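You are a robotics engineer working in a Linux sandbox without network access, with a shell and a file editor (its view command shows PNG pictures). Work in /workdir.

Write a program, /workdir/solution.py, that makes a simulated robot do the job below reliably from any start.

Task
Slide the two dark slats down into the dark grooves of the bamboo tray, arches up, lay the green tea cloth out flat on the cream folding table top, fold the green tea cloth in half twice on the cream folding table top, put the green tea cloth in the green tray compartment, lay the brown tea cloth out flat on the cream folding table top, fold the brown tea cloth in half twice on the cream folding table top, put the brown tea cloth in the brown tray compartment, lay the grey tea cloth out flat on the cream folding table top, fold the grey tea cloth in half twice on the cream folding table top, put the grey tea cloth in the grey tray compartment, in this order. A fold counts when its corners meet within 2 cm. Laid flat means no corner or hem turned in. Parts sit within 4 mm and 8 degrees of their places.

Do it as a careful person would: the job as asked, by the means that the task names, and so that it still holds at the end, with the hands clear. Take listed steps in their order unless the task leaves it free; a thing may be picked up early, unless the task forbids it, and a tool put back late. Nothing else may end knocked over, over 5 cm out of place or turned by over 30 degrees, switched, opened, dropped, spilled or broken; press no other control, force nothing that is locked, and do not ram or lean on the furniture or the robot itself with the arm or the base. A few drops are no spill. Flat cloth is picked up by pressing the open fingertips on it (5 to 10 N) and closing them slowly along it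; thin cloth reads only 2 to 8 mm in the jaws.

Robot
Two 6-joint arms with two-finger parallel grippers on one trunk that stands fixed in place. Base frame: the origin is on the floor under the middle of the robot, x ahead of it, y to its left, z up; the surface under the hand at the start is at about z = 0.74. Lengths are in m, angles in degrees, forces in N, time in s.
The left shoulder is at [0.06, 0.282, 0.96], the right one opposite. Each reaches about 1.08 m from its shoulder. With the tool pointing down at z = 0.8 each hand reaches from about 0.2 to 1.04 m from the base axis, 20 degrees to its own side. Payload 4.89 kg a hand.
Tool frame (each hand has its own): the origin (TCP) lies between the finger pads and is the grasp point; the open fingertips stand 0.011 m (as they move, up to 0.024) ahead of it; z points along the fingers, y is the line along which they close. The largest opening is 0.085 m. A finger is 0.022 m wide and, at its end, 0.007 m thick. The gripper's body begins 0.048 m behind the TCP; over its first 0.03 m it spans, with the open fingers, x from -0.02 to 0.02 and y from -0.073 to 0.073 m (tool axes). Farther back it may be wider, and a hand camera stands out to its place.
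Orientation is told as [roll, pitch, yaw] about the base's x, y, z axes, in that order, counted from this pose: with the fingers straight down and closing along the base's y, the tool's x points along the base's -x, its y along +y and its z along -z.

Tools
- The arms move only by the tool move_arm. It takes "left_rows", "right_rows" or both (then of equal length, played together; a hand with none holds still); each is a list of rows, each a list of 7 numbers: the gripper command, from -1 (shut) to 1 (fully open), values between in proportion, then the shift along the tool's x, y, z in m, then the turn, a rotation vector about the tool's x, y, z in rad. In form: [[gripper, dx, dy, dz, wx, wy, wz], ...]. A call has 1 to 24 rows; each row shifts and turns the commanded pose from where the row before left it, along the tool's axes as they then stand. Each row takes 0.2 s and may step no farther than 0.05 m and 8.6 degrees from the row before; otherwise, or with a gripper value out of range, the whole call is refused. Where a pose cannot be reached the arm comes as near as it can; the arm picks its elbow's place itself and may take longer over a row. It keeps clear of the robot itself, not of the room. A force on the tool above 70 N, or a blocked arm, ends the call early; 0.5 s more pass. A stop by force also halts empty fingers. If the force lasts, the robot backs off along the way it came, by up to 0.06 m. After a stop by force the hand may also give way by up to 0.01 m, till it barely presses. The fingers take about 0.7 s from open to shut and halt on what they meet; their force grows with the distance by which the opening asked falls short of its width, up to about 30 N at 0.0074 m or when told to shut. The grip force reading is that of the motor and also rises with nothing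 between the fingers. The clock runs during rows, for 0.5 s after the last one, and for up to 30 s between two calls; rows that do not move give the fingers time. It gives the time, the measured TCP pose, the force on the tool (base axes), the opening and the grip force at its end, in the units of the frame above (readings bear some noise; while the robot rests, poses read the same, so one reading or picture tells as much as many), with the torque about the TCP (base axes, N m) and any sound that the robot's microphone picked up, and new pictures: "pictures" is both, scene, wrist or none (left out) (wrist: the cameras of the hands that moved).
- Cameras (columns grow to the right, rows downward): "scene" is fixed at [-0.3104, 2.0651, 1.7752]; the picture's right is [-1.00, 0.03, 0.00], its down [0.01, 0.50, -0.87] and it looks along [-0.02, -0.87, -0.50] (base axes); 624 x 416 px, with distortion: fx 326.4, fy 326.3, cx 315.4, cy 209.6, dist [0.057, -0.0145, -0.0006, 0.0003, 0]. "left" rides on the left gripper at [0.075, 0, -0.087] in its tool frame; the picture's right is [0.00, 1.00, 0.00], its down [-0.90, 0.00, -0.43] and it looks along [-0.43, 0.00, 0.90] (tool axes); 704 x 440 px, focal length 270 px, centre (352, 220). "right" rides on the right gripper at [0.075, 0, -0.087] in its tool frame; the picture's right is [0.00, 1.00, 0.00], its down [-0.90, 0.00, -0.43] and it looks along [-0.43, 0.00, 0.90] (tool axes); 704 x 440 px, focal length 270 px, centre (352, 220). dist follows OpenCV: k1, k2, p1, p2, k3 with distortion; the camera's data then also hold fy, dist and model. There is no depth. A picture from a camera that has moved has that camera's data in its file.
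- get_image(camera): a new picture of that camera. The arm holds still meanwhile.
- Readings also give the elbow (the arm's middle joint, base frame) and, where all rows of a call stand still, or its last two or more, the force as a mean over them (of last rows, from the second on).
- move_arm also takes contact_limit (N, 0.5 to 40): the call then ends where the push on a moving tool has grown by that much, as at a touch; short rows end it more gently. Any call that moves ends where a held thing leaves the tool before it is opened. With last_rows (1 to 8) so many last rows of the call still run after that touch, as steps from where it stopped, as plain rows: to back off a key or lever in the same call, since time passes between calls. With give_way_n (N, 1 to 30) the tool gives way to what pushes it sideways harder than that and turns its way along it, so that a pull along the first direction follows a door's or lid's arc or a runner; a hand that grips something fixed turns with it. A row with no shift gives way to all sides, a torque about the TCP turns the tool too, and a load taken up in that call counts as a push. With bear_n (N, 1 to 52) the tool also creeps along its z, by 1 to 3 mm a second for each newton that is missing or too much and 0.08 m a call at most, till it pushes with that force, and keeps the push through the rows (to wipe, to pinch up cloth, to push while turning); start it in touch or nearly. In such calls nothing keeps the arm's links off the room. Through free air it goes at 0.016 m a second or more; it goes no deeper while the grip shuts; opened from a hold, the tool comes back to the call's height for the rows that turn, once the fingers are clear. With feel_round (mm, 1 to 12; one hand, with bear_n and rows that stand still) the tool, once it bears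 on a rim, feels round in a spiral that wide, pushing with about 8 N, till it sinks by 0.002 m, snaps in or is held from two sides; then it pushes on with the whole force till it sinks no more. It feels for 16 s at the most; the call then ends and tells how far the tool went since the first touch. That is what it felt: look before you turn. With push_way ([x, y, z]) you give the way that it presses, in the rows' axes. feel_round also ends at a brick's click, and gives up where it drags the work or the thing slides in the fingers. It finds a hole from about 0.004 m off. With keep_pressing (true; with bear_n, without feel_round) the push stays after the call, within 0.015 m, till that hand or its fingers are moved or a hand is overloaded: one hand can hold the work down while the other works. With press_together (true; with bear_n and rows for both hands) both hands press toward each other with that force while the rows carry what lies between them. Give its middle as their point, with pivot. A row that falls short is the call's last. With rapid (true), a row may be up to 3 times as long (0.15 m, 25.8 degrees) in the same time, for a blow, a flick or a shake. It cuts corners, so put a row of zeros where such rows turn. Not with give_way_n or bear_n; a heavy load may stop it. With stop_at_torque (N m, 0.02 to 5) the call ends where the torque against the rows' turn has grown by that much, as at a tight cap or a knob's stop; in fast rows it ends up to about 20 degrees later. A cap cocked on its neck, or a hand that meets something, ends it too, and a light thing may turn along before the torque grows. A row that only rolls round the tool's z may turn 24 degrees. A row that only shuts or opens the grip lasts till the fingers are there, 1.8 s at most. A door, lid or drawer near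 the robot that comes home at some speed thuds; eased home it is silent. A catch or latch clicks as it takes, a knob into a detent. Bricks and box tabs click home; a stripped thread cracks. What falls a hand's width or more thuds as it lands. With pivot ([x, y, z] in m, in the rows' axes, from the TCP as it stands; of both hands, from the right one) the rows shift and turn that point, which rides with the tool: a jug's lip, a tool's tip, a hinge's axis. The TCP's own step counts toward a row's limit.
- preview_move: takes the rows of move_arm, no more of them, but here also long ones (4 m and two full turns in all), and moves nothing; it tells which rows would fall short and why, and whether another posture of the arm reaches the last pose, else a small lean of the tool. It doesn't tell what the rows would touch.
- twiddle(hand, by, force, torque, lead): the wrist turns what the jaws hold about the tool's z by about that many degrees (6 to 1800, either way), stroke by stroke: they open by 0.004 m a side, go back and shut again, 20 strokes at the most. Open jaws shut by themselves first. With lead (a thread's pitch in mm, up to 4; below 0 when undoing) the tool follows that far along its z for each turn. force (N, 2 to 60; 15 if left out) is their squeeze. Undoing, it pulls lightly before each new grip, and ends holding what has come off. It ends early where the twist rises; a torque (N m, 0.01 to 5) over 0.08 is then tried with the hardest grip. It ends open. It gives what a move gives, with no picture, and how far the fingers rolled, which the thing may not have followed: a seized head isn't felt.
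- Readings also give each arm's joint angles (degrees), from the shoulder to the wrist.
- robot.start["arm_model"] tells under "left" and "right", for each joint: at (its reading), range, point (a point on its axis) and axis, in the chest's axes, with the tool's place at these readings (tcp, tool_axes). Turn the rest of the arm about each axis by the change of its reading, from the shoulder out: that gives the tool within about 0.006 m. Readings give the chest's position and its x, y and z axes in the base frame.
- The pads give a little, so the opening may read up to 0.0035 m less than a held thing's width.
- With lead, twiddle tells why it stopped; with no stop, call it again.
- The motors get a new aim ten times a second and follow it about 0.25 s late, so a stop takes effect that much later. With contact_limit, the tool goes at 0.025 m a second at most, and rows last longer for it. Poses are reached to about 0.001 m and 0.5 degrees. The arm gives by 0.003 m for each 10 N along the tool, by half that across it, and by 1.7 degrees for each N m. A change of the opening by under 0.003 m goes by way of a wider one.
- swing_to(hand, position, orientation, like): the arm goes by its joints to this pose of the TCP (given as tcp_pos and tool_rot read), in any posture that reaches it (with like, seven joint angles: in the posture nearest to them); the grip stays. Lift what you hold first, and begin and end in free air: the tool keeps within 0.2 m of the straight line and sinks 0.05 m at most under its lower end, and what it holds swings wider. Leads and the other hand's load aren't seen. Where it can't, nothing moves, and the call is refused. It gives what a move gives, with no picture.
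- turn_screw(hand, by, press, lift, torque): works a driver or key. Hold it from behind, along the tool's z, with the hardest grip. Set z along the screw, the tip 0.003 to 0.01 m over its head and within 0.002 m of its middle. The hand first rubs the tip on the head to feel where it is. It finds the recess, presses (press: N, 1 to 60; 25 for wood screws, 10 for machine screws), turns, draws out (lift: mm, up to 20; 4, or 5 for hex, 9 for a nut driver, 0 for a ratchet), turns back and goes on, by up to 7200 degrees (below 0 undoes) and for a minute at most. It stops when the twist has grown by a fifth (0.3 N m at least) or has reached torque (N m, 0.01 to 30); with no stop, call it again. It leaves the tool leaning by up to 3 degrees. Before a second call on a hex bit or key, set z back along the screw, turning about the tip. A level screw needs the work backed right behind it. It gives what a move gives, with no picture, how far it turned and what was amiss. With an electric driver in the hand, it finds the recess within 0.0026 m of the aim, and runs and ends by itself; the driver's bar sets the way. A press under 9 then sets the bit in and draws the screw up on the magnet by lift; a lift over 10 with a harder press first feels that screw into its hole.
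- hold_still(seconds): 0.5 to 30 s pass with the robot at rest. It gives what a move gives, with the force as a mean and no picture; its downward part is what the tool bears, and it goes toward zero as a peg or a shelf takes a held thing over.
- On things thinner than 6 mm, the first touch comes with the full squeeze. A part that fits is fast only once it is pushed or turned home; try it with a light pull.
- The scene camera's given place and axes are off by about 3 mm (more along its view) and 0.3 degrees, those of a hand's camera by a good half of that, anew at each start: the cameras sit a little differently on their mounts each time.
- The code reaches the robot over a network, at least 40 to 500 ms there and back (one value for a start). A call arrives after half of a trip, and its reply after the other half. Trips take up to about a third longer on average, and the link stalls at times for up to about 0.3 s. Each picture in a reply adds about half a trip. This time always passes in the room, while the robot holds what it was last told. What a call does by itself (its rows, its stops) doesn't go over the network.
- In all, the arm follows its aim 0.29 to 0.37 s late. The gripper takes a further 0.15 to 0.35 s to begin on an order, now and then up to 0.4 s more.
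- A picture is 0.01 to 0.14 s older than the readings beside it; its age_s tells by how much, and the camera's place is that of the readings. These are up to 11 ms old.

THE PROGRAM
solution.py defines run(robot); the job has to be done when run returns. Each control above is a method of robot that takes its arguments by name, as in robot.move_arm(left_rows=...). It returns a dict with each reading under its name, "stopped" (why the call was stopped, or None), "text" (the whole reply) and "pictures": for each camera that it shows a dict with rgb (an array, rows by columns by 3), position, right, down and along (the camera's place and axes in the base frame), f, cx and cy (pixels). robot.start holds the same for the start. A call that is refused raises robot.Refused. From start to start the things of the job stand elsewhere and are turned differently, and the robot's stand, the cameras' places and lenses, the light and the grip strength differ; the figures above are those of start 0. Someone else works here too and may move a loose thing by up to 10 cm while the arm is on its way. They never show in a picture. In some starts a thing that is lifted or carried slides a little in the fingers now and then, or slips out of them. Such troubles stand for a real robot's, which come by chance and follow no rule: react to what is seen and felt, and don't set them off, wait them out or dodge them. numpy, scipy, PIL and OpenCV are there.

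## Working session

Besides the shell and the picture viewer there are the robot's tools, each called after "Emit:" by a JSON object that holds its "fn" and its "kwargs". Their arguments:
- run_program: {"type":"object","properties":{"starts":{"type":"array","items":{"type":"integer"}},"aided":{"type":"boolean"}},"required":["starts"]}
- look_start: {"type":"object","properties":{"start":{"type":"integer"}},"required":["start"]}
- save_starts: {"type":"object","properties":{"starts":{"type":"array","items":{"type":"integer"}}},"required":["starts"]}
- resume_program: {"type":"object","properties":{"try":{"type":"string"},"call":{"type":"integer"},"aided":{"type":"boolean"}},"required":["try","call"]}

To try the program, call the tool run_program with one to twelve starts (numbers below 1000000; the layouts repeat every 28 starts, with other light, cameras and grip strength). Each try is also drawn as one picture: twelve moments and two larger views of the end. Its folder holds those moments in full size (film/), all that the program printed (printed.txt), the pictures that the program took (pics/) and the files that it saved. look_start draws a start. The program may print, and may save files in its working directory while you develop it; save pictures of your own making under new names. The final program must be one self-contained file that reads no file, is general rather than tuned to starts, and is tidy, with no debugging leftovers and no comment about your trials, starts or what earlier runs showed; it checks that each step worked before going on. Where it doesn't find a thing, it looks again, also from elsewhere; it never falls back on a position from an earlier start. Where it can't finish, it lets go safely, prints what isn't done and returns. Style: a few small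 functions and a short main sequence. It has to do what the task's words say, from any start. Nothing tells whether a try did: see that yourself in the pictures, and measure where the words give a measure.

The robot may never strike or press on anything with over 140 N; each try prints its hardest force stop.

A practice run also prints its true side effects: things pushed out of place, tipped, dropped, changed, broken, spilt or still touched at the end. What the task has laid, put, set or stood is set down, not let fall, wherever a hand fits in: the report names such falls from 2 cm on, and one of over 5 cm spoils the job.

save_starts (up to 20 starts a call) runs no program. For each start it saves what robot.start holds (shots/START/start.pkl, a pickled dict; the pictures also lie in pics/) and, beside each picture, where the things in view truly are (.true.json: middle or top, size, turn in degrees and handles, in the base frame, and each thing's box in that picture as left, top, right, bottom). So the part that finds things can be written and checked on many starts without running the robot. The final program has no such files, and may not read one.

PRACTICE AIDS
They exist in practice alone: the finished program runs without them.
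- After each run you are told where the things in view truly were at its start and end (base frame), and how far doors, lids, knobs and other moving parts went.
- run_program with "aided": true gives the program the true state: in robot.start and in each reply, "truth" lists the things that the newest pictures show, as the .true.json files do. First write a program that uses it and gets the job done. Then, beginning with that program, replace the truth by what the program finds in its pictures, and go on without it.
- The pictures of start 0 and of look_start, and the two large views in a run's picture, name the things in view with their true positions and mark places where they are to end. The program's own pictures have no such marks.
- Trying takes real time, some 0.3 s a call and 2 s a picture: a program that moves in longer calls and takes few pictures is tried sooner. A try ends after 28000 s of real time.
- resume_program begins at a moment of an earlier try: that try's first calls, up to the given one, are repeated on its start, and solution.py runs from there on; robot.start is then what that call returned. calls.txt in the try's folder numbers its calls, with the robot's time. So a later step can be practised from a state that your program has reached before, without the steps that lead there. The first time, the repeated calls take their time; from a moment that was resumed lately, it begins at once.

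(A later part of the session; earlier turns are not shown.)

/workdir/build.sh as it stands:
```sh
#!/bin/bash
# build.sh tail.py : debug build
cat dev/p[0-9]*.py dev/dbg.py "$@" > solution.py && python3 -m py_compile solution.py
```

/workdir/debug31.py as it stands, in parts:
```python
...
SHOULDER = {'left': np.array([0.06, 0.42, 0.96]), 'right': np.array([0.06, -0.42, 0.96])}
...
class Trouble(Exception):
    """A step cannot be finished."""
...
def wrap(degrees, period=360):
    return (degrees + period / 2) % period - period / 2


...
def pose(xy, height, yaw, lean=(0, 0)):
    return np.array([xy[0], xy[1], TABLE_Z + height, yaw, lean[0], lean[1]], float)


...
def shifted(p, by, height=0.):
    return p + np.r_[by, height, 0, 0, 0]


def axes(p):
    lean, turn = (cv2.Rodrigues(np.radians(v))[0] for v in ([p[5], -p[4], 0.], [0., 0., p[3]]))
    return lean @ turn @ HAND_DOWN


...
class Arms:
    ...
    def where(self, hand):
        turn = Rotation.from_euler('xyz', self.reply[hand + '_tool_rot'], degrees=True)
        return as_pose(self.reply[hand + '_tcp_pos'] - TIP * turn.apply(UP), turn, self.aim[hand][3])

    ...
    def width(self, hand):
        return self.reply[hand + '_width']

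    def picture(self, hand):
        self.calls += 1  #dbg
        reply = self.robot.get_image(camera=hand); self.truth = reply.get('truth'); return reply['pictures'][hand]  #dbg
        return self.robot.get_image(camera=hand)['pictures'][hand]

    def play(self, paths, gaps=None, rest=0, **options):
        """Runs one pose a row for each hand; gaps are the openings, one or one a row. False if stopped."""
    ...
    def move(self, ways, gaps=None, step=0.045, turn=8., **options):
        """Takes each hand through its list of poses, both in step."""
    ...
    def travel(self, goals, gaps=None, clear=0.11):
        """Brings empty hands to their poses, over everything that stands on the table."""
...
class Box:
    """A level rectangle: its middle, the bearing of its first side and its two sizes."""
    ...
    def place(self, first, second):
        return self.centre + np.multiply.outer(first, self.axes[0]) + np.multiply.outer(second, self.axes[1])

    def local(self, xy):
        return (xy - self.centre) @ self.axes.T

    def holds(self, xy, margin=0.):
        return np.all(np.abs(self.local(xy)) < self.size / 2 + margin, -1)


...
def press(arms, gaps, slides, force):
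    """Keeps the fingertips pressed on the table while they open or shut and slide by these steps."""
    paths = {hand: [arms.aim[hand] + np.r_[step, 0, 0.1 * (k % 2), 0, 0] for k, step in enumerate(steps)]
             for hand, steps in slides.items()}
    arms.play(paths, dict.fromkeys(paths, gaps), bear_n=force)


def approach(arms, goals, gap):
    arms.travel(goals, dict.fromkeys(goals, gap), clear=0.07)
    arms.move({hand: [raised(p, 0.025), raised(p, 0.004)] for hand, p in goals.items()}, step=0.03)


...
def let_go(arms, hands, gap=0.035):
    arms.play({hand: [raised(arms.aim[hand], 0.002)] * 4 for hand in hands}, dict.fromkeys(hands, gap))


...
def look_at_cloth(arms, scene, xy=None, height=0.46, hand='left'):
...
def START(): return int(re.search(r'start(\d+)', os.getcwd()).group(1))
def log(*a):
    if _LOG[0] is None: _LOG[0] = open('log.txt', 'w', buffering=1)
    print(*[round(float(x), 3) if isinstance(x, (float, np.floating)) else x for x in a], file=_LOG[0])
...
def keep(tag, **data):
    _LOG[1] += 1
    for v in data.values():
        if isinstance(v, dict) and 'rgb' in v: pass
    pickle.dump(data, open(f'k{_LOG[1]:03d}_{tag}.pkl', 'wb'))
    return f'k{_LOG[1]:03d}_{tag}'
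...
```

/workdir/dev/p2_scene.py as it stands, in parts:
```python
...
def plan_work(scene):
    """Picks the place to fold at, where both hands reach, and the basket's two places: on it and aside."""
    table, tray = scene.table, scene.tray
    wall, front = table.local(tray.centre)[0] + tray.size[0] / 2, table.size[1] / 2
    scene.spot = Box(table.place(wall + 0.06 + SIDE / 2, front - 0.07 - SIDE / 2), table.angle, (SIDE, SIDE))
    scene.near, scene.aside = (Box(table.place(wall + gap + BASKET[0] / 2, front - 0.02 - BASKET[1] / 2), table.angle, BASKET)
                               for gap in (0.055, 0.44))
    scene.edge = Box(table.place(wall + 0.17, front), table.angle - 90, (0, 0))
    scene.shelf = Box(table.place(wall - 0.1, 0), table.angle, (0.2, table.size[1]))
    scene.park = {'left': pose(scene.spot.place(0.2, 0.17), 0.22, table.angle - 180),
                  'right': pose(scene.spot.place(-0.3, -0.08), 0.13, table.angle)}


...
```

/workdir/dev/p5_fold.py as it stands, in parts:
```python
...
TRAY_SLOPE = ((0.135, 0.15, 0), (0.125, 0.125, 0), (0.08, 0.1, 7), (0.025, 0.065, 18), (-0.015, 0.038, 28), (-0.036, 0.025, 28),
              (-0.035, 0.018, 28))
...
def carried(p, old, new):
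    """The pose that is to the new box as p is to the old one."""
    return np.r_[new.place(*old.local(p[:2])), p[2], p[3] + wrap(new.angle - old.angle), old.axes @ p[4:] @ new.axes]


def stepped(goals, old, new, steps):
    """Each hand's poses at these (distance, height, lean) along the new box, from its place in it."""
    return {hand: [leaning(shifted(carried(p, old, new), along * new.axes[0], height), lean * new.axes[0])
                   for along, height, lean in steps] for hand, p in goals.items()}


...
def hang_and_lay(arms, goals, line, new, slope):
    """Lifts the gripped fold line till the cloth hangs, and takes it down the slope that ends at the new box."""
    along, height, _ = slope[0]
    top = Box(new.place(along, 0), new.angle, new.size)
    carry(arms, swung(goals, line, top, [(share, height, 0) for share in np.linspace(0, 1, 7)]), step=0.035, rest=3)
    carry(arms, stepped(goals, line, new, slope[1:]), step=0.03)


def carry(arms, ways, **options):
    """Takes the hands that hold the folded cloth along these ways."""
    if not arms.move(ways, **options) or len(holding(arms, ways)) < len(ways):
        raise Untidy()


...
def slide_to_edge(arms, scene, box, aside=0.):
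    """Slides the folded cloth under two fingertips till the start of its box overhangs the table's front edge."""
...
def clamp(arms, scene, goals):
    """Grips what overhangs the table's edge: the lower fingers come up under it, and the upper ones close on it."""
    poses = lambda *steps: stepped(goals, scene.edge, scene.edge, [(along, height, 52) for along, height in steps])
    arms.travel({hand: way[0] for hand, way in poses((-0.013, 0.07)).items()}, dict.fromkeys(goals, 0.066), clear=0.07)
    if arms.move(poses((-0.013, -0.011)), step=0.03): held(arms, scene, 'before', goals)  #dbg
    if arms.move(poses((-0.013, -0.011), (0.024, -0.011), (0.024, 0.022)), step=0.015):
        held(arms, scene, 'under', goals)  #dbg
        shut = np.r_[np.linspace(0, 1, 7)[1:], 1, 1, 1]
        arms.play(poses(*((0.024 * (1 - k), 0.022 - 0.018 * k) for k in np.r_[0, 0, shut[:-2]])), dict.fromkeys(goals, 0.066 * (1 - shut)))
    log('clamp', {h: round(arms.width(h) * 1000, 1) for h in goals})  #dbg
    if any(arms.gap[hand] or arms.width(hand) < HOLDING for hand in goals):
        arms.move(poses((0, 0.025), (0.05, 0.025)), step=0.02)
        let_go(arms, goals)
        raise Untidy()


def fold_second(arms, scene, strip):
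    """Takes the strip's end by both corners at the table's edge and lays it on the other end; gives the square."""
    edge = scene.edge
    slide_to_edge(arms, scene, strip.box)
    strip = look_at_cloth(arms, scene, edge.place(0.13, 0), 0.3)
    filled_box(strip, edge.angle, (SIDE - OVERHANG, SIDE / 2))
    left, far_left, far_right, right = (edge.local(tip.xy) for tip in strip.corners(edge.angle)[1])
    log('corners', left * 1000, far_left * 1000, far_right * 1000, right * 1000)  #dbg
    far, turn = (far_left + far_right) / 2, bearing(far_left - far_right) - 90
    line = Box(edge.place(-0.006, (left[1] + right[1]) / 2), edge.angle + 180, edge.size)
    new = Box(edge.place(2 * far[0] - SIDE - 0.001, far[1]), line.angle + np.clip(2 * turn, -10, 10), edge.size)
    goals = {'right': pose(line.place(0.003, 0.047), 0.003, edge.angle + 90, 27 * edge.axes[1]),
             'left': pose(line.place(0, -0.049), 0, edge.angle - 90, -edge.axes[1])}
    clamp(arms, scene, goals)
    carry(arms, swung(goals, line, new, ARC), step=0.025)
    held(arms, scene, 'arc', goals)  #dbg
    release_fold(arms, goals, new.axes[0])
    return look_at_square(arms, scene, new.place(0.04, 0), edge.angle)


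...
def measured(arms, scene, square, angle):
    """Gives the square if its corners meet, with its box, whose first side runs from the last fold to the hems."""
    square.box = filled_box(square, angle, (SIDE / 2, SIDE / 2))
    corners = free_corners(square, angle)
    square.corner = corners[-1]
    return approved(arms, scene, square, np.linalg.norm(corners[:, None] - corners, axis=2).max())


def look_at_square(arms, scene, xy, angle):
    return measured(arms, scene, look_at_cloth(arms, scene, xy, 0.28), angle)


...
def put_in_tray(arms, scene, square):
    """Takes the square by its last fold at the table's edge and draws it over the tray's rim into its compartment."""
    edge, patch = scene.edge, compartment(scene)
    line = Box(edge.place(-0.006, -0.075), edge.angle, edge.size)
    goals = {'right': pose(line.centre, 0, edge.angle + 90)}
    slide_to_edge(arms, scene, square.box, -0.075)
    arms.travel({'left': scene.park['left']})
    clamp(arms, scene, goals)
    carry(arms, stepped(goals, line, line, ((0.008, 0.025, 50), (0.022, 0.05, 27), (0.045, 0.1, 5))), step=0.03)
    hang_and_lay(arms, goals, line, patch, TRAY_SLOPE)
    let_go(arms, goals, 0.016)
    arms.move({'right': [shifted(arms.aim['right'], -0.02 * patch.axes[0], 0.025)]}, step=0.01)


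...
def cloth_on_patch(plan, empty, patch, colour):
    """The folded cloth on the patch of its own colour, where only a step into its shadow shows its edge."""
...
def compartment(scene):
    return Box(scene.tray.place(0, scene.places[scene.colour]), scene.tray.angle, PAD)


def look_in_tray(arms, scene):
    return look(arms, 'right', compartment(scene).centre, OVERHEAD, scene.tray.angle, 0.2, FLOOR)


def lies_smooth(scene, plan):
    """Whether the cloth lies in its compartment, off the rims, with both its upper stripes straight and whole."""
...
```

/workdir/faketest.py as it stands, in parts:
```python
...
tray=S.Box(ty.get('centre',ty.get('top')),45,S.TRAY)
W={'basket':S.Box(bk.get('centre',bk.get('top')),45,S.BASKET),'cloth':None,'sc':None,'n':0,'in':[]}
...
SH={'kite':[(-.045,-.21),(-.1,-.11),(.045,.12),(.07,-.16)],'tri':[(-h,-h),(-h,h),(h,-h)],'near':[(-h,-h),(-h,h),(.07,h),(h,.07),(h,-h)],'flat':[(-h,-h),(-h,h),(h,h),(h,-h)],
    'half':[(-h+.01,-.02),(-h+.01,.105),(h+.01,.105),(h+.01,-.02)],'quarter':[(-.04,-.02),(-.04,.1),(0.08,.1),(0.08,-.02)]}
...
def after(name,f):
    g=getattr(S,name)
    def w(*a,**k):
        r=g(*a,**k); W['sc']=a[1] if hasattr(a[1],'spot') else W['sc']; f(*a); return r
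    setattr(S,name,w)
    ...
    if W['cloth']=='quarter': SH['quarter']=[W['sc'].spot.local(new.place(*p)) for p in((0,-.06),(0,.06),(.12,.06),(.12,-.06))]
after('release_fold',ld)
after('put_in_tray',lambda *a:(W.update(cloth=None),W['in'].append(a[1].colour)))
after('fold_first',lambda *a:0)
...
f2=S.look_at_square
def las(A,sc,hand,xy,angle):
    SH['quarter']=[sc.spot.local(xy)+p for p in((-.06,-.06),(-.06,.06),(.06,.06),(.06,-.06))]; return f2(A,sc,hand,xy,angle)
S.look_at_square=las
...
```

```bash
cd /workdir; sed -i 's/27 \* edge.axes/24 * edge.axes/; s/-0\.075), edge.angle/-0.095), edge.angle/; s/square.box, -0.075/square.box, -0.095/' dev/p5_fold.py; sed -i 's/wall + 0.17, front/wall + 0.19, front/' dev/p2_scene.py; sed -i 's/27\*e/24*e/; s/-0.075/-0.095/' geo.py
cat > dev/e26.py <<'E'

_run = run
def variant(): pass
PICS = [0]
def held(arms, scene, tag, goals, **more):
    PICS[0] += 1
    if PICS[0] > 8 and tag in ('before', 'under'): return
    log('HELD', tag, [round(arms.width(h) * 1000, 1) for h in goals], keep('held', pic=arms.picture('right'), aim={h: arms.where(h) for h in SHOULDER}, colour=scene.colour,
        table=vars(scene.table), patch=vars(compartment(scene)), **more))
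_plan = plan_work
_find = find_table
def find_table(arms, scene):
    _find(arms, scene); plan_work(scene); edge = scene.edge
    line = Box(edge.place(-0.006, 0), edge.angle + 180, edge.size)
    goals = {'right': pose(line.place(0.003, 0.047), 0.003, edge.angle + 90, 24 * edge.axes[1]), 'left': pose(line.place(0, -0.049), 0, edge.angle - 90, -edge.axes[1])}
    w = stepped(goals, edge, edge, [(-0.02, 0.07, 52), (-0.02, -0.011, 52)])
    arms.travel(scene.park)
    if not (arms.travel({h: p[0] for h, p in w.items()}, dict.fromkeys(goals, 0.066), clear=0.13) and arms.move(w, step=0.03)): raise Trouble('dry')
    arms.travel(scene.park, clear=0.13)
def store(arms, scene, square):
    arms.travel({'left': scene.park['left']})
    empty = look_in_tray(arms, scene); log(empty.name, 'empty')
    edge, patch = scene.edge, compartment(scene)
    for k, v in enumerate(('FFH', 'FHF', 'HHF', 'FFF')[START() % 4]):
        log('VAR', v)
        arms.travel({'right': scene.park['right']})
        line = Box(edge.place(-0.006, -0.095), edge.angle, edge.size)
        goals = {'right': pose(line.centre, 0, edge.angle + 90)}
        box = Box(square.box.centre, square.box.angle + 180 * (v == 'H'), square.box.size)
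        if abs(wrap(box.angle - edge.angle)) > 90:
            approach(arms, {'left': pose(box.centre, -0.003, edge.angle + 90 + wrap(box.angle - edge.angle, 90))}, 0.06)
            press(arms, 0.06, {'left': np.zeros((8, 2))}, 4)
            a = arms.aim['left']; b = np.r_[edge.place(0.105, -0.05), a[2:]]; c = np.r_[b[:3], edge.angle - 90, 0, 0]
            arms.play({'left': [*np.linspace(a, b, 5)[1:], *np.linspace(b, c, 27)[1:]]}, bear_n=4)
            box = Box(c, edge.angle, box.size)
        slide_to_edge(arms, scene, box, -0.095)
        if k == 0: log(look_at_cloth(arms, scene, edge.place(0.04, -0.095), 0.28).plan.name, 'atedge')
        arms.travel({'left': scene.park['left']})
        clamp(arms, scene, goals)
        carry(arms, stepped(goals, line, line, ((0.008, 0.025, 45), (0.022, 0.05, 27), (0.045, 0.1, 5))), step=0.03)
        hang_and_lay(arms, goals, line, patch, TRAY_SLOPE)
        if k == 2 or LATE(31):
            break
        held(arms, scene, 'tray' + v, goals)
        carry(arms, stepped(goals, line, patch, ((-0.015, 0.05, 20), (0.02, 0.15, 0))), step=0.04)
        back = Box(edge.place(0.06, -0.06), edge.angle, edge.size)
        hang_and_lay(arms, {'right': carried(goals['right'], line, patch)}, patch, back, ((0.15, 0.15, 0), (0.15, 0.11, 0), (0.1, 0.08, 10), (0.05, 0.045, 22), (0.01, 0.02, 28), (0, 0.011, 28)))
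        let_go(arms, goals, 0.016)
        arms.move({'right': [shifted(arms.aim['right'], -0.02 * back.axes[0], 0.025)]}, step=0.01)
        square = look_at_square(arms, scene, back.place(0.04, 0), edge.angle + 180 * (v == 'H'))
    let_go(arms, goals, 0.016)
    arms.move({'right': [shifted(arms.aim['right'], -0.02 * patch.axes[0], 0.025)]}, step=0.01)
    plan = look_in_tray(arms, scene)
    lies_smooth(scene, plan)
    measured(arms, scene, cloth_on_patch(plan, empty, patch, scene.colour), scene.tray.angle + 180 * (v == 'H'))
def approved(arms, scene, cloth, apart):
    log(cloth.plan.name, 'SPREAD', round(cloth.box.angle), round(cloth.box.size[0], 2), round(apart * 1000))
    return cloth
_flat = is_flat
def is_flat(cloth, angle, slack): return _flat(cloth, angle, 1.2)
def run(robot):
    global check_time, variant, put_away, LATE, put_down
    log(time.ctime()); t0 = time.time(); LATE = late = lambda m: time.time() - t0 > m * 60
    def check_time(arms):
        if late(21): raise Trouble('cap')
    away = put_away
    def variant():
        if late(24): raise Trouble('cap')
    def put_away(arms, scene, colour):
        if late(14): raise Trouble('cap')
        away(arms, scene, colour)
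    _run(robot)
    log(time.ctime())
E
./build.sh dev/e26.py; cp solution.py debug31.py; python3 geo.py | grep room | cut -c1-90 | sed -n '1p;6p'; tail -12 faketest.py
python3 - <<'E'
s=open('/workdir/faketest.py').read()
i=s.index("def ld("); j=s.index("after('release_fold'")
s=s[:i]+'''HALF=SH['half']
def ld(A,*a):
    W['cloth']={'flat':'half','half':'quarter'}[W['cloth']]; SH['half']=HALF
def se(A,sc,*a):
    SH['half']=[sc.spot.local(sc.edge.place(*p)) for p in((0,-.062),(0,.062),(.222,.062),(.222,-.062))]
after('slide_to_edge',se)
'''+s[j:]
s=s.replace("def las(A,sc,hand,xy,angle)","def las(A,sc,xy,angle)").replace("f2(A,sc,hand,xy,angle)","f2(A,sc,xy,angle)")
s=s.replace("after('put_in_tray',lambda *a:(W.update(cloth=None),W['in'].append(a[1].colour)))","""lg=S.let_go
def lg2(A,hands,*a):
    if W['cloth']=='quarter' and W['sc'].tray.holds(A.aim['right'][:2]): W.update(cloth=None); W['in'].append(W['sc'].colour)
    return lg(A,hands,*a)
S.let_go=lg2""")
open('/workdir/faketest.py','w').write(s)
E
cd /tmp/f/000_start311; rm -f *; time python3 /workdir/faketest.py 1 2>&1 | tail; grep -n -A75 -m1 FLAT log.txt | cut -c1-150; grep -c ROOM log.txt
```

```text
   room [3, 3, 6, 11, 22, 37, 51, 52, 52, 52, 52] tray 5 yaw [-9, 19, -171, -118]
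   room [2, 2, 4, 8, 17, 30, 47, 52, 52, 52, 52] tray 5 yaw [-8, 17, -171, -121]
    ap=S.approved; cnt=[0]
    def ap2(A,sc,c,a):
        cnt[0]+=1; return ap(A,sc,c,0.05 if cnt[0] in(1,3,6,7) else a)
    S.approved=ap2
    sm=S.smoothed
    def sm2(A,sc,*a):
        c,l=sm(A,sc,*a)
        if W['cloth']=='flat' and not cnt[0]:
            for k in range(4): S.stroke_corner(A,sc,c,k); S.look_at_cloth(A,sc)
        return c,l
    S.smoothed=sm2
S.run(R)
The slats are seated and the three cloths lie folded in the tray.
112:FLAT 186.0
113-  #90 t189 n8 2.5/0s R 0.784 0.008 h0.070 y135 l0 w35.0 L 0.629 0.162 h0.070 y-45 l0 w35.0
114-  #91 t190 n3 1.5/0s R 0.784 0.008 h0.004 y135 l0 w35.0 L 0.629 0.162 h0.004 y-45 l0 w35.0
115-  #92 t194 n14 3.7/0s R 0.784 0.008 h0.004 y135 l0 w2.0 L 0.629 0.162 h0.004 y-45 l0 w2.0
116-  #93 t195 n2 1.3/0s R 0.784 0.008 h0.029 y135 l0 w2.0 L 0.629 0.162 h0.029 y-45 l0 w2.0
117-pinch {'right': 2.0, 'left': 2.0}
118-  #94 t200 n19 4.7/0s R 0.693 -0.070 h0.135 y45 l0 w2.0 L 0.847 0.083 h0.135 y-135 l0 w2.0
119-  #95 t203 n12 3.3/0s R 0.548 0.075 h0.008 y45 l43 w2.0 L 0.702 0.228 h0.008 y-135 l43 w2.0
120-  #96 t205 n5 1.9/0s R 0.552 0.071 h0.013 y45 l43 w14.0 L 0.706 0.225 h0.013 y-135 l43 w14.0
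121-  #97 t207 n7 2.3/0s R 0.524 0.099 h0.035 y45 l43 w14.0 L 0.678 0.253 h0.035 y-135 l43 w14.0
122-  #98 t209 n2 1.3/0s L 0.678 0.253 h0.110 y-135 l43 w14.0 R 0.524 0.099 h0.110 y45 l43 w14.0
123-  #99 t211 n7 2.3/0s L 0.633 0.067 h0.238 y-135 l10 w85.0 R 0.551 -0.184 h0.130 y45 l0 w14.0
124-k013_left area 0.496
125-rect? [244. 125.] 45 0.976
126-stretch 0.009
127-  #101 t213 n6 2.1/0s R 0.626 0.043 h0.070 y45 l0 w3.0 L 0.763 0.180 h0.070 y-135 l0 w2.0
128-  #102 t214 n3 1.5/0s R 0.626 0.043 h0.004 y45 l0 w3.0 L 0.763 0.180 h0.004 y-135 l0 w2.0
129-  #103 t217 n10 2.9/0s R 0.621 0.037 h0.004 y45 l0 w3.0 L 0.769 0.185 h0.004 y-135 l0 w2.0
130-  #104 t219 n3 1.5/0s L 0.769 0.185 h0.110 y-135 l0 w2.0 R 0.621 0.037 h0.110 y45 l0 w3.0
131-  #105 t221 n6 2.1/0s L 0.633 0.067 h0.238 y-135 l10 w85.0 R 0.551 -0.184 h0.130 y45 l0 w3.0
132-k014_left area 0.496
133-rect? [244. 125.] 45 0.976
134-k014_left SPREAD 45 0.24 -5
135-  #107 t223 n8 2.5/0s L 0.684 0.122 h0.070 y-45 l0 w70.0
136-  #108 t225 n3 1.5/0s L 0.684 0.122 h0.001 y-45 l0 w70.0
137-  #109 t227 n8 2.5/0s L 0.684 0.122 h0.001 y-45 l0 w70.0
138-  #110 t233 n21 5.1/0s L 0.642 0.159 h0.001 y-135 l0 w70.0
139-  #111 t234 n2 1.3/0s L 0.642 0.159 h0.071 y-135 l0 w70.0
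140-  #112 t235 n1 1.1/0s L 0.642 0.159 h0.110 y-135 l0 w70.0 R 0.551 -0.184 h0.130 y45 l0 w3.0
141-  #113 t237 n4 1.7/0s L 0.629 0.095 h0.178 y-135 l10 w85.0 R 0.551 -0.184 h0.130 y45 l0 w3.0
142-k015_left area 0.448
143-rect? [218. 123.] -45 1.003
144-corners [ 4.783 61.397] [219.035  62.312] [219.861 -60.017] [  5.608 -60.932]
145-  #115 t239 n8 2.5/0s R 0.527 0.208 h0.073 y57 l56 w66.0 L 0.597 0.274 h0.070 y-136 l52 w66.0
146-  #116 t241 n3 1.5/0s R 0.527 0.208 h-0.008 y57 l56 w66.0 L 0.597 0.274 h-0.011 y-136 l52 w66.0
147-HELD before [66.0, 66.0] k016_held
148-  #118 t243 n7 2.3/0s R 0.553 0.182 h0.025 y57 l56 w66.0 L 0.624 0.248 h0.022 y-136 l52 w66.0
149-HELD under [66.0, 66.0] k017_held
150-  #120 t246 n9 2.7/0s R 0.537 0.199 h0.007 y57 l56 w3.0 L 0.607 0.265 h0.004 y-136 l52 w2.0
151-clamp {'right': 3.0, 'left': 2.0}
152-  #121 t250 n18 4.5/0s R 0.678 0.058 h0.016 y37 l46 w3.0 L 0.747 0.125 h0.013 y-134 l36 w2.0
153-HELD arc [3.0, 2.0] k018_held
154-  #123 t252 n5 1.9/0s R 0.675 0.062 h0.021 y37 l46 w14.0 L 0.744 0.129 h0.018 y-134 l36 w14.0
155-  #124 t254 n7 2.3/0s R 0.703 0.034 h0.043 y37 l46 w14.0 L 0.772 0.101 h0.040 y-134 l29 w14.0
156-  #125 t256 n2 1.3/0s L 0.772 0.101 h0.110 y-134 l27 w14.0 R 0.703 0.034 h0.110 y37 l46 w14.0
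157-  #126 t258 n6 2.1/0s L 0.646 0.079 h0.158 y-135 l10 w85.0 R 0.551 -0.184 h0.130 y45 l0 w14.0
158-k019_left area 0.238
159-rect? [120. 120.] -45 0.993
160-k019_left SPREAD -45 0.12 7
161-  #128 t260 n7 2.3/0s L 0.728 0.346 h0.220 y-135 l0 w85.0
162-  #129 t262 n5 1.9/0s R 0.499 -0.018 h0.138 y45 l10 w85.0
163-k020_right empty
164-VAR F
165-  #131 t264 n5 1.9/0s R 0.551 -0.184 h0.130 y45 l0 w85.0
166-  #132 t266 n8 2.5/0s L 0.685 0.119 h0.070 y-45 l0 w70.0
167-  #133 t268 n3 1.5/0s L 0.685 0.119 h0.001 y-45 l0 w70.0
168-  #134 t270 n8 2.5/0s L 0.685 0.119 h0.001 y-45 l0 w70.0
169-  #135 t273 n9 2.7/0s L 0.531 0.136 h0.001 y-45 l0 w70.0
170-  #136 t274 n2 1.3/0s L 0.531 0.136 h0.071 y-45 l0 w70.0
171-  #137 t275 n1 1.1/0s L 0.531 0.136 h0.110 y-45 l0 w70.0 R 0.551 -0.184 h0.130 y45 l0 w85.0
172-  #138 t278 n8 2.5/0s L 0.498 0.092 h0.158 y-135 l10 w85.0 R 0.551 -0.184 h0.130 y45 l0 w85.0
173-k021_left area 0.173
174-  #140 t280 n7 2.3/0s L 0.648 0.082 h0.398 y-135 l10 w85.0 R 0.551 -0.184 h0.130 y45 l0 w85.0
175-k022_left area 0.241
176-k022_left atedge
177-  #142 t283 n7 2.3/0s L 0.728 0.346 h0.220 y-135 l0 w85.0
178-  #143 t285 n8 2.5/0s R 0.495 0.172 h0.070 y45 l52 w66.0
179-  #144 t287 n3 1.5/0s R 0.495 0.172 h-0.011 y45 l52 w66.0
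180-HELD before [66.0] k023_held
181-  #146 t289 n7 2.3/0s R 0.521 0.146 h0.022 y45 l52 w66.0
182-HELD under [66.0] k024_held
183-  #148 t292 n9 2.7/0s R 0.504 0.163 h0.004 y45 l52 w3.0
184-clamp {'right': 3.0}
185-  #149 t294 n7 2.3/0s R 0.536 0.131 h0.100 y45 l5 w3.0
186-  #150 t298 n17 4.3/0s R 0.556 0.039 h0.150 y135 l0 w3.0
187-  #151 t301 n10 2.9/0s R 0.436 -0.081 h0.018 y135 l28 w3.0
0
real	0m13.413s
user	0m13.165s
sys	0m0.517s
```

```bash
cd /workdir; sed -i 's/poses((0, 0.025), (0.05, 0.025))/poses((0, 0.035), (0.05, 0.035))/' dev/p5_fold.py; ./build.sh dev/e26.py; cp solution.py debug31.py; cd /tmp/f/000_start311; sed -n 188,235p log.txt | cut -c1-120 | grep -v "^k0\|rect"; df -h /workdir | tail -1
```

```text
HELD trayF [3.0] k025_held
  #153 t303 n5 1.9/0s R 0.475 -0.042 h0.150 y135 l0 w3.0
  #154 t307 n16 4.1/0s R 0.682 0.035 h0.150 y45 l0 w3.0
  #155 t310 n11 3.1/0s R 0.576 0.141 h0.011 y45 l28 w3.0
  #156 t312 n4 1.7/0s R 0.576 0.141 h0.013 y45 l28 w16.0
  #157 t314 n4 1.7/0s R 0.562 0.155 h0.038 y45 l28 w16.0
  #158 t315 n2 1.3/0s L 0.728 0.346 h0.220 y-135 l0 w85.0 R 0.562 0.155 h0.110 y45 l28 w16.0
  #159 t317 n7 2.3/0s L 0.566 0.074 h0.158 y-135 l10 w85.0 R 0.551 -0.184 h0.130 y45 l0 w16.0
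VAR F
  #161 t319 n3 1.5/0s R 0.551 -0.184 h0.130 y45 l0 w16.0
  #162 t321 n8 2.5/0s L 0.604 0.114 h0.070 y-45 l0 w70.0
  #163 t323 n3 1.5/0s L 0.604 0.114 h0.001 y-45 l0 w70.0
  #164 t325 n8 2.5/0s L 0.604 0.114 h0.001 y-45 l0 w70.0
  #165 t328 n9 2.7/0s L 0.531 0.136 h0.001 y-45 l0 w70.0
  #166 t329 n2 1.3/0s L 0.531 0.136 h0.071 y-45 l0 w70.0
  #167 t330 n1 1.1/0s L 0.531 0.136 h0.110 y-45 l0 w70.0
  #168 t333 n8 2.5/0s L 0.728 0.346 h0.220 y-135 l0 w70.0
  #169 t335 n8 2.5/0s R 0.495 0.172 h0.070 y45 l52 w66.0
  #170 t337 n3 1.5/0s R 0.495 0.172 h-0.011 y45 l52 w66.0
HELD before [66.0] k027_held
  #172 t339 n7 2.3/0s R 0.521 0.146 h0.022 y45 l52 w66.0
HELD under [66.0] k028_held
  #174 t342 n9 2.7/0s R 0.504 0.163 h0.004 y45 l52 w3.0
clamp {'right': 3.0}
  #175 t344 n7 2.3/0s R 0.536 0.131 h0.100 y45 l5 w3.0
  #176 t348 n17 4.3/0s R 0.556 0.039 h0.150 y135 l0 w3.0
  #177 t351 n10 2.9/0s R 0.436 -0.081 h0.018 y135 l28 w3.0
HELD trayF [3.0] k029_held
  #179 t353 n5 1.9/0s R 0.475 -0.042 h0.150 y135 l0 w3.0
  #180 t357 n16 4.1/0s R 0.682 0.035 h0.150 y45 l0 w3.0
  #181 t360 n11 3.1/0s R 0.576 0.141 h0.011 y45 l28 w3.0
  #182 t362 n4 1.7/0s R 0.576 0.141 h0.013 y45 l28 w16.0
  #183 t364 n4 1.7/0s R 0.562 0.155 h0.038 y45 l28 w16.0
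  #184 t365 n2 1.3/0s L 0.728 0.346 h0.220 y-135 l0 w70.0 R 0.562 0.155 h0.110 y45 l28 w16.0
  #185 t367 n7 2.3/0s L 0.566 0.074 h0.158 y-135 l10 w85.0 R 0.551 -0.184 h0.130 y45 l0 w16.0
VAR F
  #187 t369 n3 1.5/0s R 0.551 -0.184 h0.130 y45 l0 w16.0
  #188 t371 n8 2.5/0s L 0.604 0.114 h0.070 y-45 l0 w70.0
  #189 t373 n3 1.5/0s L 0.604 0.114 h0.001 y-45 l0 w70.0
  #190 t375 n8 2.5/0s L 0.604 0.114 h0.001 y-45 l0 w70.0
  #191 t378 n9 2.7/0s L 0.531 0.136 h0.001 y-45 l0 w70.0
  #192 t379 n2 1.3/0s L 0.531 0.136 h0.071 y-45 l0 w70.0
/dev/vda        252G   11G   71G  14% /
```

Emit:
{"fn": "run_program", "kwargs": {"starts": [335,336,337,338,339,340,341,342,343,344,345,350], "aided": true}}

```text
start 335: the program ran to its end; ended at 532 s after 257 calls; force stops 0; side effects: none; picture: runs/031_start335/film.png
truly, at the start (base frame, m): bamboo tray middle [0.669, -0.193, 0.756], turned -134.0 degrees; dark slat middle [0.454, 0.038, 0.765], turned -135.0 degrees; dark slat middle [0.482, 0.01, 0.765], turned -135.0 degrees; green tea cloth middle [0.711, 0.117, 0.758]; cream folding table top top [1.028, 0.188, 0.74], turned -135.0 degrees; green tray compartment top [0.551, -0.078, 0.747], turned -134.0 degrees; brown tea cloth middle [0.837, -0.003, 0.758]; brown tray compartment top [0.669, -0.193, 0.747], turned -134.0 degrees; grey tea cloth middle [0.963, -0.116, 0.761]; grey tray compartment top [0.787, -0.309, 0.747], turned -134.0 degrees; narrow basket middle [0.835, 0.003, 0.757], turned -133.0 degrees
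truly, at the end (base frame, m): bamboo tray middle [0.67, -0.192, 0.756], turned -134.0 degrees; dark slat middle [0.611, -0.134, 0.768], turned -134.0 degrees; dark slat middle [0.729, -0.249, 0.768], turned -134.0 degrees; green tea cloth middle [0.551, -0.079, 0.752]; cream folding table top top [1.028, 0.188, 0.74], turned -135.0 degrees; green tray compartment top [0.551, -0.077, 0.747], turned -134.0 degrees; brown tea cloth middle [1.043, 0.297, 0.758]; brown tray compartment top [0.67, -0.192, 0.747], turned -134.0 degrees; grey tea cloth middle [1.165, 0.179, 0.761]; grey tray compartment top [0.788, -0.307, 0.747], turned -134.0 degrees; narrow basket middle [1.041, 0.302, 0.757], turned -135.0 degrees
Stopped: cap. Not done: putting the brown cloth away, putting the grey cloth away, putting the basket back

start 336: the program ran to its end; ended at 509 s after 273 calls; force stops 0; side effects: none; picture: runs/031_start336/film.png
truly, at the start (base frame, m): bamboo tray middle [0.651, -0.229, 0.756], turned -135.0 degrees; dark slat middle [0.419, 0.003, 0.765], turned -135.0 degrees; dark slat middle [0.447, -0.025, 0.765], turned -135.0 degrees; green tea cloth middle [0.67, 0.042, 0.758]; cream folding table top top [0.992, 0.152, 0.74], turned -135.0 degrees; green tray compartment top [0.534, -0.112, 0.747], turned -135.0 degrees; brown tea cloth middle [0.787, -0.087, 0.758]; brown tray compartment top [0.651, -0.229, 0.747], turned -135.0 degrees; grey tea cloth middle [0.904, -0.209, 0.761]; grey tray compartment top [0.767, -0.346, 0.747], turned -135.0 degrees; narrow basket middle [0.785, -0.081, 0.757], turned -137.0 degrees
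truly, at the end (base frame, m): bamboo tray middle [0.651, -0.229, 0.756], turned -135.0 degrees; dark slat middle [0.593, -0.17, 0.768], turned -135.0 degrees; dark slat middle [0.709, -0.287, 0.768], turned -135.0 degrees; green tea cloth middle [0.535, -0.114, 0.752]; cream folding table top top [0.992, 0.152, 0.74], turned -135.0 degrees; green tray compartment top [0.534, -0.112, 0.747], turned -135.0 degrees; brown tea cloth middle [1.014, 0.262, 0.758]; brown tray compartment top [0.651, -0.229, 0.747], turned -135.0 degrees; grey tea cloth middle [1.136, 0.145, 0.761]; grey tray compartment top [0.767, -0.346, 0.747], turned -135.0 degrees; narrow basket middle [1.012, 0.268, 0.757], turned -135.0 degrees
Stopped: cap. Not done: putting the brown cloth away, putting the grey cloth away, putting the basket back

start 337: the program ran to its end; ended at 88 s after 61 calls; force stops 0; side effects: none; picture: runs/031_start337/film.png
truly, at the start (base frame, m): bamboo tray middle [0.577, -0.172, 0.756], turned -134.0 degrees; dark slat middle [0.336, 0.093, 0.761], turned -137.0 degrees; dark slat middle [0.376, 0.045, 0.765], turned -135.0 degrees; green tea cloth middle [0.625, 0.111, 0.758]; cream folding table top top [0.922, 0.223, 0.74], turned -135.0 degrees; green tray compartment top [0.458, -0.057, 0.747], turned -134.0 degrees; brown tea cloth middle [0.766, 0.008, 0.758]; brown tray compartment top [0.577, -0.172, 0.747], turned -134.0 degrees; grey tea cloth middle [0.905, -0.088, 0.761]; grey tray compartment top [0.695, -0.287, 0.747], turned -134.0 degrees; narrow basket middle [0.763, 0.013, 0.757], turned -126.0 degrees
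truly, at the end (base frame, m): bamboo tray middle [0.577, -0.172, 0.756], turned -134.0 degrees; dark slat middle [0.518, -0.115, 0.768], turned -134.0 degrees; dark slat middle [0.636, -0.23, 0.768], turned -134.0 degrees; green tea cloth middle [0.625, 0.111, 0.758]; cream folding table top top [0.922, 0.223, 0.74], turned -135.0 degrees; green tray compartment top [0.458, -0.057, 0.747], turned -134.0 degrees; brown tea cloth middle [0.766, 0.008, 0.758]; brown tray compartment top [0.577, -0.172, 0.747], turned -134.0 degrees; grey tea cloth middle [0.905, -0.088, 0.761]; grey tray compartment top [0.695, -0.287, 0.747], turned -134.0 degrees; narrow basket middle [0.763, 0.013, 0.757], turned -126.0 degrees
Stopped: dry. Not done: clearing the table, putting the green cloth away, putting the brown cloth away, putting the grey cloth away, putting the basket back

start 338: the program ran to its end; ended at 101 s after 63 calls; force stops 0; side effects: none; picture: runs/031_start338/film.png
truly, at the start (base frame, m): bamboo tray middle [0.608, -0.208, 0.756], turned -135.0 degrees; dark slat middle [0.383, 0.038, 0.765], turned -135.0 degrees; dark slat middle [0.412, 0.01, 0.765], turned -135.0 degrees; green tea cloth middle [0.646, 0.032, 0.758]; cream folding table top top [0.957, 0.188, 0.74], turned -135.0 degrees; green tray compartment top [0.491, -0.092, 0.747], turned -135.0 degrees; brown tea cloth middle [0.784, -0.073, 0.758]; brown tray compartment top [0.608, -0.208, 0.747], turned -135.0 degrees; grey tea cloth middle [0.922, -0.172, 0.761]; grey tray compartment top [0.725, -0.325, 0.747], turned -135.0 degrees; narrow basket middle [0.781, -0.068, 0.757], turned -127.0 degrees
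truly, at the end (base frame, m): bamboo tray middle [0.611, -0.207, 0.756], turned -135.0 degrees; dark slat middle [0.553, -0.148, 0.768], turned -135.0 degrees; dark slat middle [0.67, -0.264, 0.768], turned -135.0 degrees; green tea cloth middle [0.646, 0.032, 0.758]; cream folding table top top [0.957, 0.188, 0.74], turned -135.0 degrees; green tray compartment top [0.495, -0.09, 0.747], turned -135.0 degrees; brown tea cloth middle [0.784, -0.073, 0.758]; brown tray compartment top [0.611, -0.207, 0.747], turned -135.0 degrees; grey tea cloth middle [0.922, -0.172, 0.761]
Stopped: dry. Not done: clearing the table, putting the green cloth away, putting the brown cloth away, putting the grey cloth away, putting the basket back

start 339: the program ran to its end; ended at 98 s after 63 calls; force stops 0; side effects: none; picture: runs/031_start339/film.png
truly, at the start (base frame, m): bamboo tray middle [0.628, -0.225, 0.756], turned 45.0 degrees; dark slat middle [0.448, -0.021, 0.761], turned -135.0 degrees; dark slat middle [0.412, 0.01, 0.765], turned -135.0 degrees; green tea cloth middle [0.734, 0.107, 0.758]; cream folding table top top [0.957, 0.188, 0.74], turned -135.0 degrees; green tray compartment top [0.745, -0.341, 0.747], turned 45.0 degrees; brown tea cloth middle [0.847, -0.025, 0.758]; brown tray compartment top [0.628, -0.225, 0.747], turned 45.0 degrees; grey tea cloth middle [0.961, -0.15, 0.761]; grey tray compartment top [0.51, -0.109, 0.747], turned 45.0 degrees
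truly, at the end (base frame, m): bamboo tray middle [0.627, -0.226, 0.756], turned 45.0 degrees; dark slat middle [0.685, -0.285, 0.768], turned -135.0 degrees; dark slat middle [0.568, -0.169, 0.768], turned -135.0 degrees; green tea cloth middle [0.734, 0.107, 0.758]; cream folding table top top [0.957, 0.188, 0.74], turned -135.0 degrees; green tray compartment top [0.744, -0.343, 0.747], turned 45.0 degrees; brown tea cloth middle [0.847, -0.025, 0.758]; brown tray compartment top [0.627, -0.226, 0.747], turned 45.0 degrees; grey tea cloth middle [0.961, -0.15, 0.761]; grey tray compartment top [0.51, -0.11, 0.747], turned 45.0 degrees
Stopped: dry. Not done: clearing the table, putting the green cloth away, putting the brown cloth away, putting the grey cloth away, putting the basket back

start 340: the program ran to its end; ended at 485 s after 240 calls; force stops 0; side effects: none; picture: runs/031_start340/film.png
truly, at the start (base frame, m): bamboo tray middle [0.655, -0.245, 0.756], turned -136.0 degrees; dark slat middle [0.419, 0.003, 0.765], turned -135.0 degrees; dark slat middle [0.447, -0.025, 0.765], turned -135.0 degrees; green tea cloth middle [0.692, 0.057, 0.758]; cream folding table top top [0.992, 0.152, 0.74], turned -135.0 degrees; green tray compartment top [0.54, -0.127, 0.747], turned -136.0 degrees; brown tea cloth middle [0.803, -0.077, 0.758]; brown tray compartment top [0.655, -0.245, 0.747], turned -136.0 degrees; grey tea cloth middle [0.914, -0.205, 0.761]; grey tray compartment top [0.769, -0.364, 0.747], turned -136.0 degrees; narrow basket middle [0.801, -0.071, 0.757], turned -140.0 degrees
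truly, at the end (base frame, m): bamboo tray middle [0.654, -0.244, 0.756], turned -136.0 degrees; dark slat middle [0.597, -0.183, 0.768], turned -136.0 degrees; dark slat middle [0.712, -0.302, 0.768], turned -136.0 degrees; green tea cloth middle [0.539, -0.121, 0.752]; cream folding table top top [0.992, 0.152, 0.74], turned -135.0 degrees; green tray compartment top [0.539, -0.125, 0.747], turned -136.0 degrees; brown tea cloth middle [1.008, 0.253, 0.758]; brown tray compartment top [0.654, -0.244, 0.747], turned -136.0 degrees; grey tea cloth middle [1.129, 0.134, 0.761]; grey tray compartment top [0.768, -0.362, 0.747], turned -136.0 degrees; narrow basket middle [1.006, 0.259, 0.757], turned -136.0 degrees
Stopped: cap. Not done: putting the brown cloth away, putting the grey cloth away, putting the basket back

start 341: the program ran to its end; ended at 446 s after 219 calls; force stops 0; side effects: none; picture: runs/031_start341/film.png
truly, at the start (base frame, m): bamboo tray middle [0.683, -0.207, 0.756], turned -135.0 degrees; dark slat middle [0.442, 0.061, 0.761], turned -137.0 degrees; dark slat middle [0.482, 0.01, 0.765], turned -135.0 degrees; green tea cloth middle [0.715, 0.19, 0.758]; cream folding table top top [1.028, 0.188, 0.74], turned -135.0 degrees; green tray compartment top [0.566, -0.091, 0.747], turned -135.0 degrees; brown tea cloth middle [0.825, 0.055, 0.758]; brown tray compartment top [0.683, -0.207, 0.747], turned -135.0 degrees; grey tea cloth middle [0.936, -0.073, 0.761]; grey tray compartment top [0.8, -0.323, 0.747], turned -135.0 degrees; narrow basket middle [0.824, 0.061, 0.757], turned -140.0 degrees
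truly, at the end (base frame, m): bamboo tray middle [0.683, -0.207, 0.756], turned -135.0 degrees; dark slat middle [0.624, -0.148, 0.768], turned -135.0 degrees; dark slat middle [0.741, -0.265, 0.768], turned -135.0 degrees; green tea cloth middle [0.661, 0.134, 0.746]; cream folding table top top [1.028, 0.188, 0.74], turned -135.0 degrees; green tray compartment top [0.565, -0.091, 0.747], turned -135.0 degrees; brown tea cloth middle [1.042, 0.293, 0.758]; brown tray compartment top [0.683, -0.207, 0.747], turned -135.0 degrees; grey tea cloth middle [1.164, 0.176, 0.761]; grey tray compartment top [0.8, -0.323, 0.747], turned -135.0 degrees
Stopped: cap. Not done: putting the green cloth away, putting the brown cloth away, putting the grey cloth away, putting the basket back

start 342: the program ran to its end; ended at 464 s after 258 calls; force stops 0; side effects: none; picture: runs/031_start342/film.png
truly, at the start (base frame, m): bamboo tray middle [0.647, -0.238, 0.756], turned -136.0 degrees; dark slat middle [0.39, 0.009, 0.761], turned -136.0 degrees; dark slat middle [0.447, -0.025, 0.765], turned -135.0 degrees; green tea cloth middle [0.593, 0.088, 0.758]; cream folding table top top [0.992, 0.152, 0.74], turned -135.0 degrees; green tray compartment top [0.532, -0.12, 0.747], turned -136.0 degrees; brown tea cloth middle [0.723, -0.027, 0.758]; brown tray compartment top [0.647, -0.238, 0.747], turned -136.0 degrees; grey tea cloth middle [0.853, -0.136, 0.761]; grey tray compartment top [0.762, -0.356, 0.747], turned -136.0 degrees; narrow basket middle [0.721, -0.022, 0.757], turned -131.0 degrees
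truly, at the end (base frame, m): bamboo tray middle [0.647, -0.238, 0.756], turned -136.0 degrees; dark slat middle [0.589, -0.178, 0.768], turned -136.0 degrees; dark slat middle [0.705, -0.296, 0.768], turned -136.0 degrees; green tea cloth middle [0.526, -0.117, 0.752]; cream folding table top top [0.992, 0.152, 0.74], turned -135.0 degrees; green tray compartment top [0.532, -0.12, 0.747], turned -136.0 degrees; brown tea cloth middle [1.012, 0.257, 0.758]; brown tray compartment top [0.647, -0.238, 0.747], turned -136.0 degrees; grey tea cloth middle [1.134, 0.14, 0.761]; grey tray compartment top [0.762, -0.356, 0.747], turned -136.0 degrees; narrow basket middle [1.01, 0.263, 0.757], turned -135.0 degrees
Stopped: cap. Not done: putting the brown cloth away, putting the grey cloth away, putting the basket back

start 343: the program ran to its end; ended at 464 s after 246 calls; force stops 0; side effects: none; picture: runs/031_start343/film.png
truly, at the start (base frame, m): bamboo tray middle [0.634, -0.222, 0.756], turned -134.0 degrees; dark slat middle [0.419, 0.003, 0.765], turned -135.0 degrees; dark slat middle [0.455, -0.018, 0.765], turned -135.0 degrees; green tea cloth middle [0.781, 0.092, 0.758]; cream folding table top top [0.992, 0.152, 0.74], turned -135.0 degrees; green tray compartment top [0.516, -0.106, 0.747], turned -134.0 degrees; brown tea cloth middle [0.864, -0.061, 0.758]; brown tray compartment top [0.634, -0.222, 0.747], turned -134.0 degrees; grey tea cloth middle [0.95, -0.207, 0.761]; grey tray compartment top [0.752, -0.338, 0.747], turned -134.0 degrees
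truly, at the end (base frame, m): bamboo tray middle [0.634, -0.222, 0.756], turned -134.0 degrees; dark slat middle [0.575, -0.164, 0.768], turned -134.0 degrees; dark slat middle [0.694, -0.279, 0.768], turned -134.0 degrees; green tea cloth middle [0.518, -0.111, 0.752]; cream folding table top top [0.992, 0.152, 0.74], turned -135.0 degrees; green tray compartment top [0.516, -0.106, 0.747], turned -134.0 degrees; brown tea cloth middle [1.011, 0.261, 0.758]; brown tray compartment top [0.634, -0.222, 0.747], turned -134.0 degrees; grey tea cloth middle [1.133, 0.144, 0.761]; grey tray compartment top [0.752, -0.338, 0.747], turned -134.0 degrees; narrow basket middle [1.009, 0.267, 0.757], turned -135.0 degrees
Stopped: cap. Not done: putting the brown cloth away, putting the grey cloth away, putting the basket back

start 344: the program ran to its end; ended at 468 s after 255 calls; force stops 0; side effects: none; picture: runs/031_start344/film.png
truly, at the start (base frame, m): bamboo tray middle [0.649, -0.233, 0.756], turned -135.0 degrees; dark slat middle [0.419, 0.003, 0.765], turned -135.0 degrees; dark slat middle [0.447, -0.025, 0.765], turned -135.0 degrees; green tea cloth middle [0.709, 0.145, 0.758]; cream folding table top top [0.992, 0.152, 0.74], turned -135.0 degrees; green tray compartment top [0.532, -0.117, 0.747], turned -135.0 degrees; brown tea cloth middle [0.803, -0.002, 0.758]; brown tray compartment top [0.649, -0.233, 0.747], turned -135.0 degrees; grey tea cloth middle [0.898, -0.142, 0.761]; grey tray compartment top [0.766, -0.349, 0.747], turned -135.0 degrees; narrow basket middle [0.802, 0.004, 0.757], turned -147.0 degrees
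truly, at the end (base frame, m): bamboo tray middle [0.649, -0.233, 0.756], turned -135.0 degrees; dark slat middle [0.591, -0.175, 0.768], turned -135.0 degrees; dark slat middle [0.708, -0.29, 0.768], turned -135.0 degrees; green tea cloth middle [0.536, -0.115, 0.752]; cream folding table top top [0.992, 0.152, 0.74], turned -135.0 degrees; green tray compartment top [0.532, -0.117, 0.747], turned -135.0 degrees; brown tea cloth middle [1.016, 0.258, 0.758]; brown tray compartment top [0.649, -0.233, 0.747], turned -135.0 degrees; grey tea cloth middle [1.136, 0.138, 0.761]; grey tray compartment top [0.766, -0.349, 0.747], turned -135.0 degrees; narrow basket middle [1.014, 0.263, 0.757], turned -136.0 degrees
Stopped: cap. Not done: putting the brown cloth away, putting the grey cloth away, putting the basket back

start 345: the program ran to its end; ended at 502 s after 227 calls; force stops 0; side effects: none; picture: runs/031_start345/film.png
truly, at the start (base frame, m): bamboo tray middle [0.658, -0.169, 0.756], turned -135.0 degrees; dark slat middle [0.397, 0.09, 0.761], turned -134.0 degrees; dark slat middle [0.461, 0.024, 0.761], turned -137.0 degrees; green tea cloth middle [0.705, 0.09, 0.758]; cream folding table top top [0.992, 0.223, 0.74], turned -135.0 degrees; green tray compartment top [0.542, -0.053, 0.747], turned -135.0 degrees; brown tea cloth middle [0.819, -0.043, 0.758]; brown tray compartment top [0.658, -0.169, 0.747], turned -135.0 degrees; grey tea cloth middle [0.932, -0.168, 0.761]; grey tray compartment top [0.775, -0.286, 0.747], turned -135.0 degrees; narrow basket middle [0.817, -0.037, 0.757], turned -139.0 degrees
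truly, at the end (base frame, m): bamboo tray middle [0.66, -0.17, 0.756], turned -135.0 degrees; dark slat middle [0.602, -0.111, 0.768], turned -135.0 degrees; dark slat middle [0.719, -0.228, 0.768], turned -135.0 degrees; green tea cloth middle [0.677, 0.178, 0.742]; cream folding table top top [0.992, 0.223, 0.74], turned -135.0 degrees; green tray compartment top [0.543, -0.053, 0.747], turned -135.0 degrees; brown tea cloth middle [1.017, 0.332, 0.758]; brown tray compartment top [0.66, -0.17, 0.747], turned -135.0 degrees; grey tea cloth middle [1.138, 0.214, 0.761]; grey tray compartment top [0.777, -0.287, 0.747], turned -135.0 degrees
Stopped: cap. Not done: putting the green cloth away, putting the brown cloth away, putting the grey cloth away, putting the basket back

start 350: the program ran to its end; ended at 110 s after 64 calls; force stops 0; side effects: none; picture: runs/031_start350/film.png
truly, at the start (base frame, m): bamboo tray middle [0.615, -0.123, 0.756], turned -135.0 degrees; dark slat middle [0.383, 0.109, 0.765], turned -135.0 degrees; dark slat middle [0.412, 0.081, 0.765], turned -135.0 degrees; green tea cloth middle [0.601, 0.172, 0.758]; cream folding table top top [0.957, 0.258, 0.74], turned -135.0 degrees; green tray compartment top [0.499, -0.006, 0.747], turned -135.0 degrees; brown tea cloth middle [0.731, 0.056, 0.758]; brown tray compartment top [0.615, -0.123, 0.747], turned -135.0 degrees; grey tea cloth middle [0.861, -0.052, 0.761]; grey tray compartment top [0.732, -0.24, 0.747], turned -135.0 degrees; narrow basket middle [0.729, 0.062, 0.757], turned -131.0 degrees
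truly, at the end (base frame, m): bamboo tray middle [0.617, -0.124, 0.756], turned -134.0 degrees; dark slat middle [0.559, -0.066, 0.768], turned -134.0 degrees; dark slat middle [0.676, -0.182, 0.768], turned -134.0 degrees; green tea cloth middle [0.601, 0.172, 0.758]; cream folding table top top [0.957, 0.258, 0.74], turned -135.0 degrees; green tray compartment top [0.5, -0.009, 0.747], turned -134.0 degrees; brown tea cloth middle [0.731, 0.056, 0.758]; brown tray compartment top [0.617, -0.124, 0.747], turned -134.0 degrees; grey tea cloth middle [0.861, -0.052, 0.761]; grey tray compartment top [0.735, -0.24, 0.747], turned -134.0 degrees; narrow basket middle [0.729, 0.062, 0.757], turned -131.0 degrees
Stopped: dry. Not done: clearing the table, putting the green cloth away, putting the brown cloth away, putting the grey cloth away, putting the basket back
```

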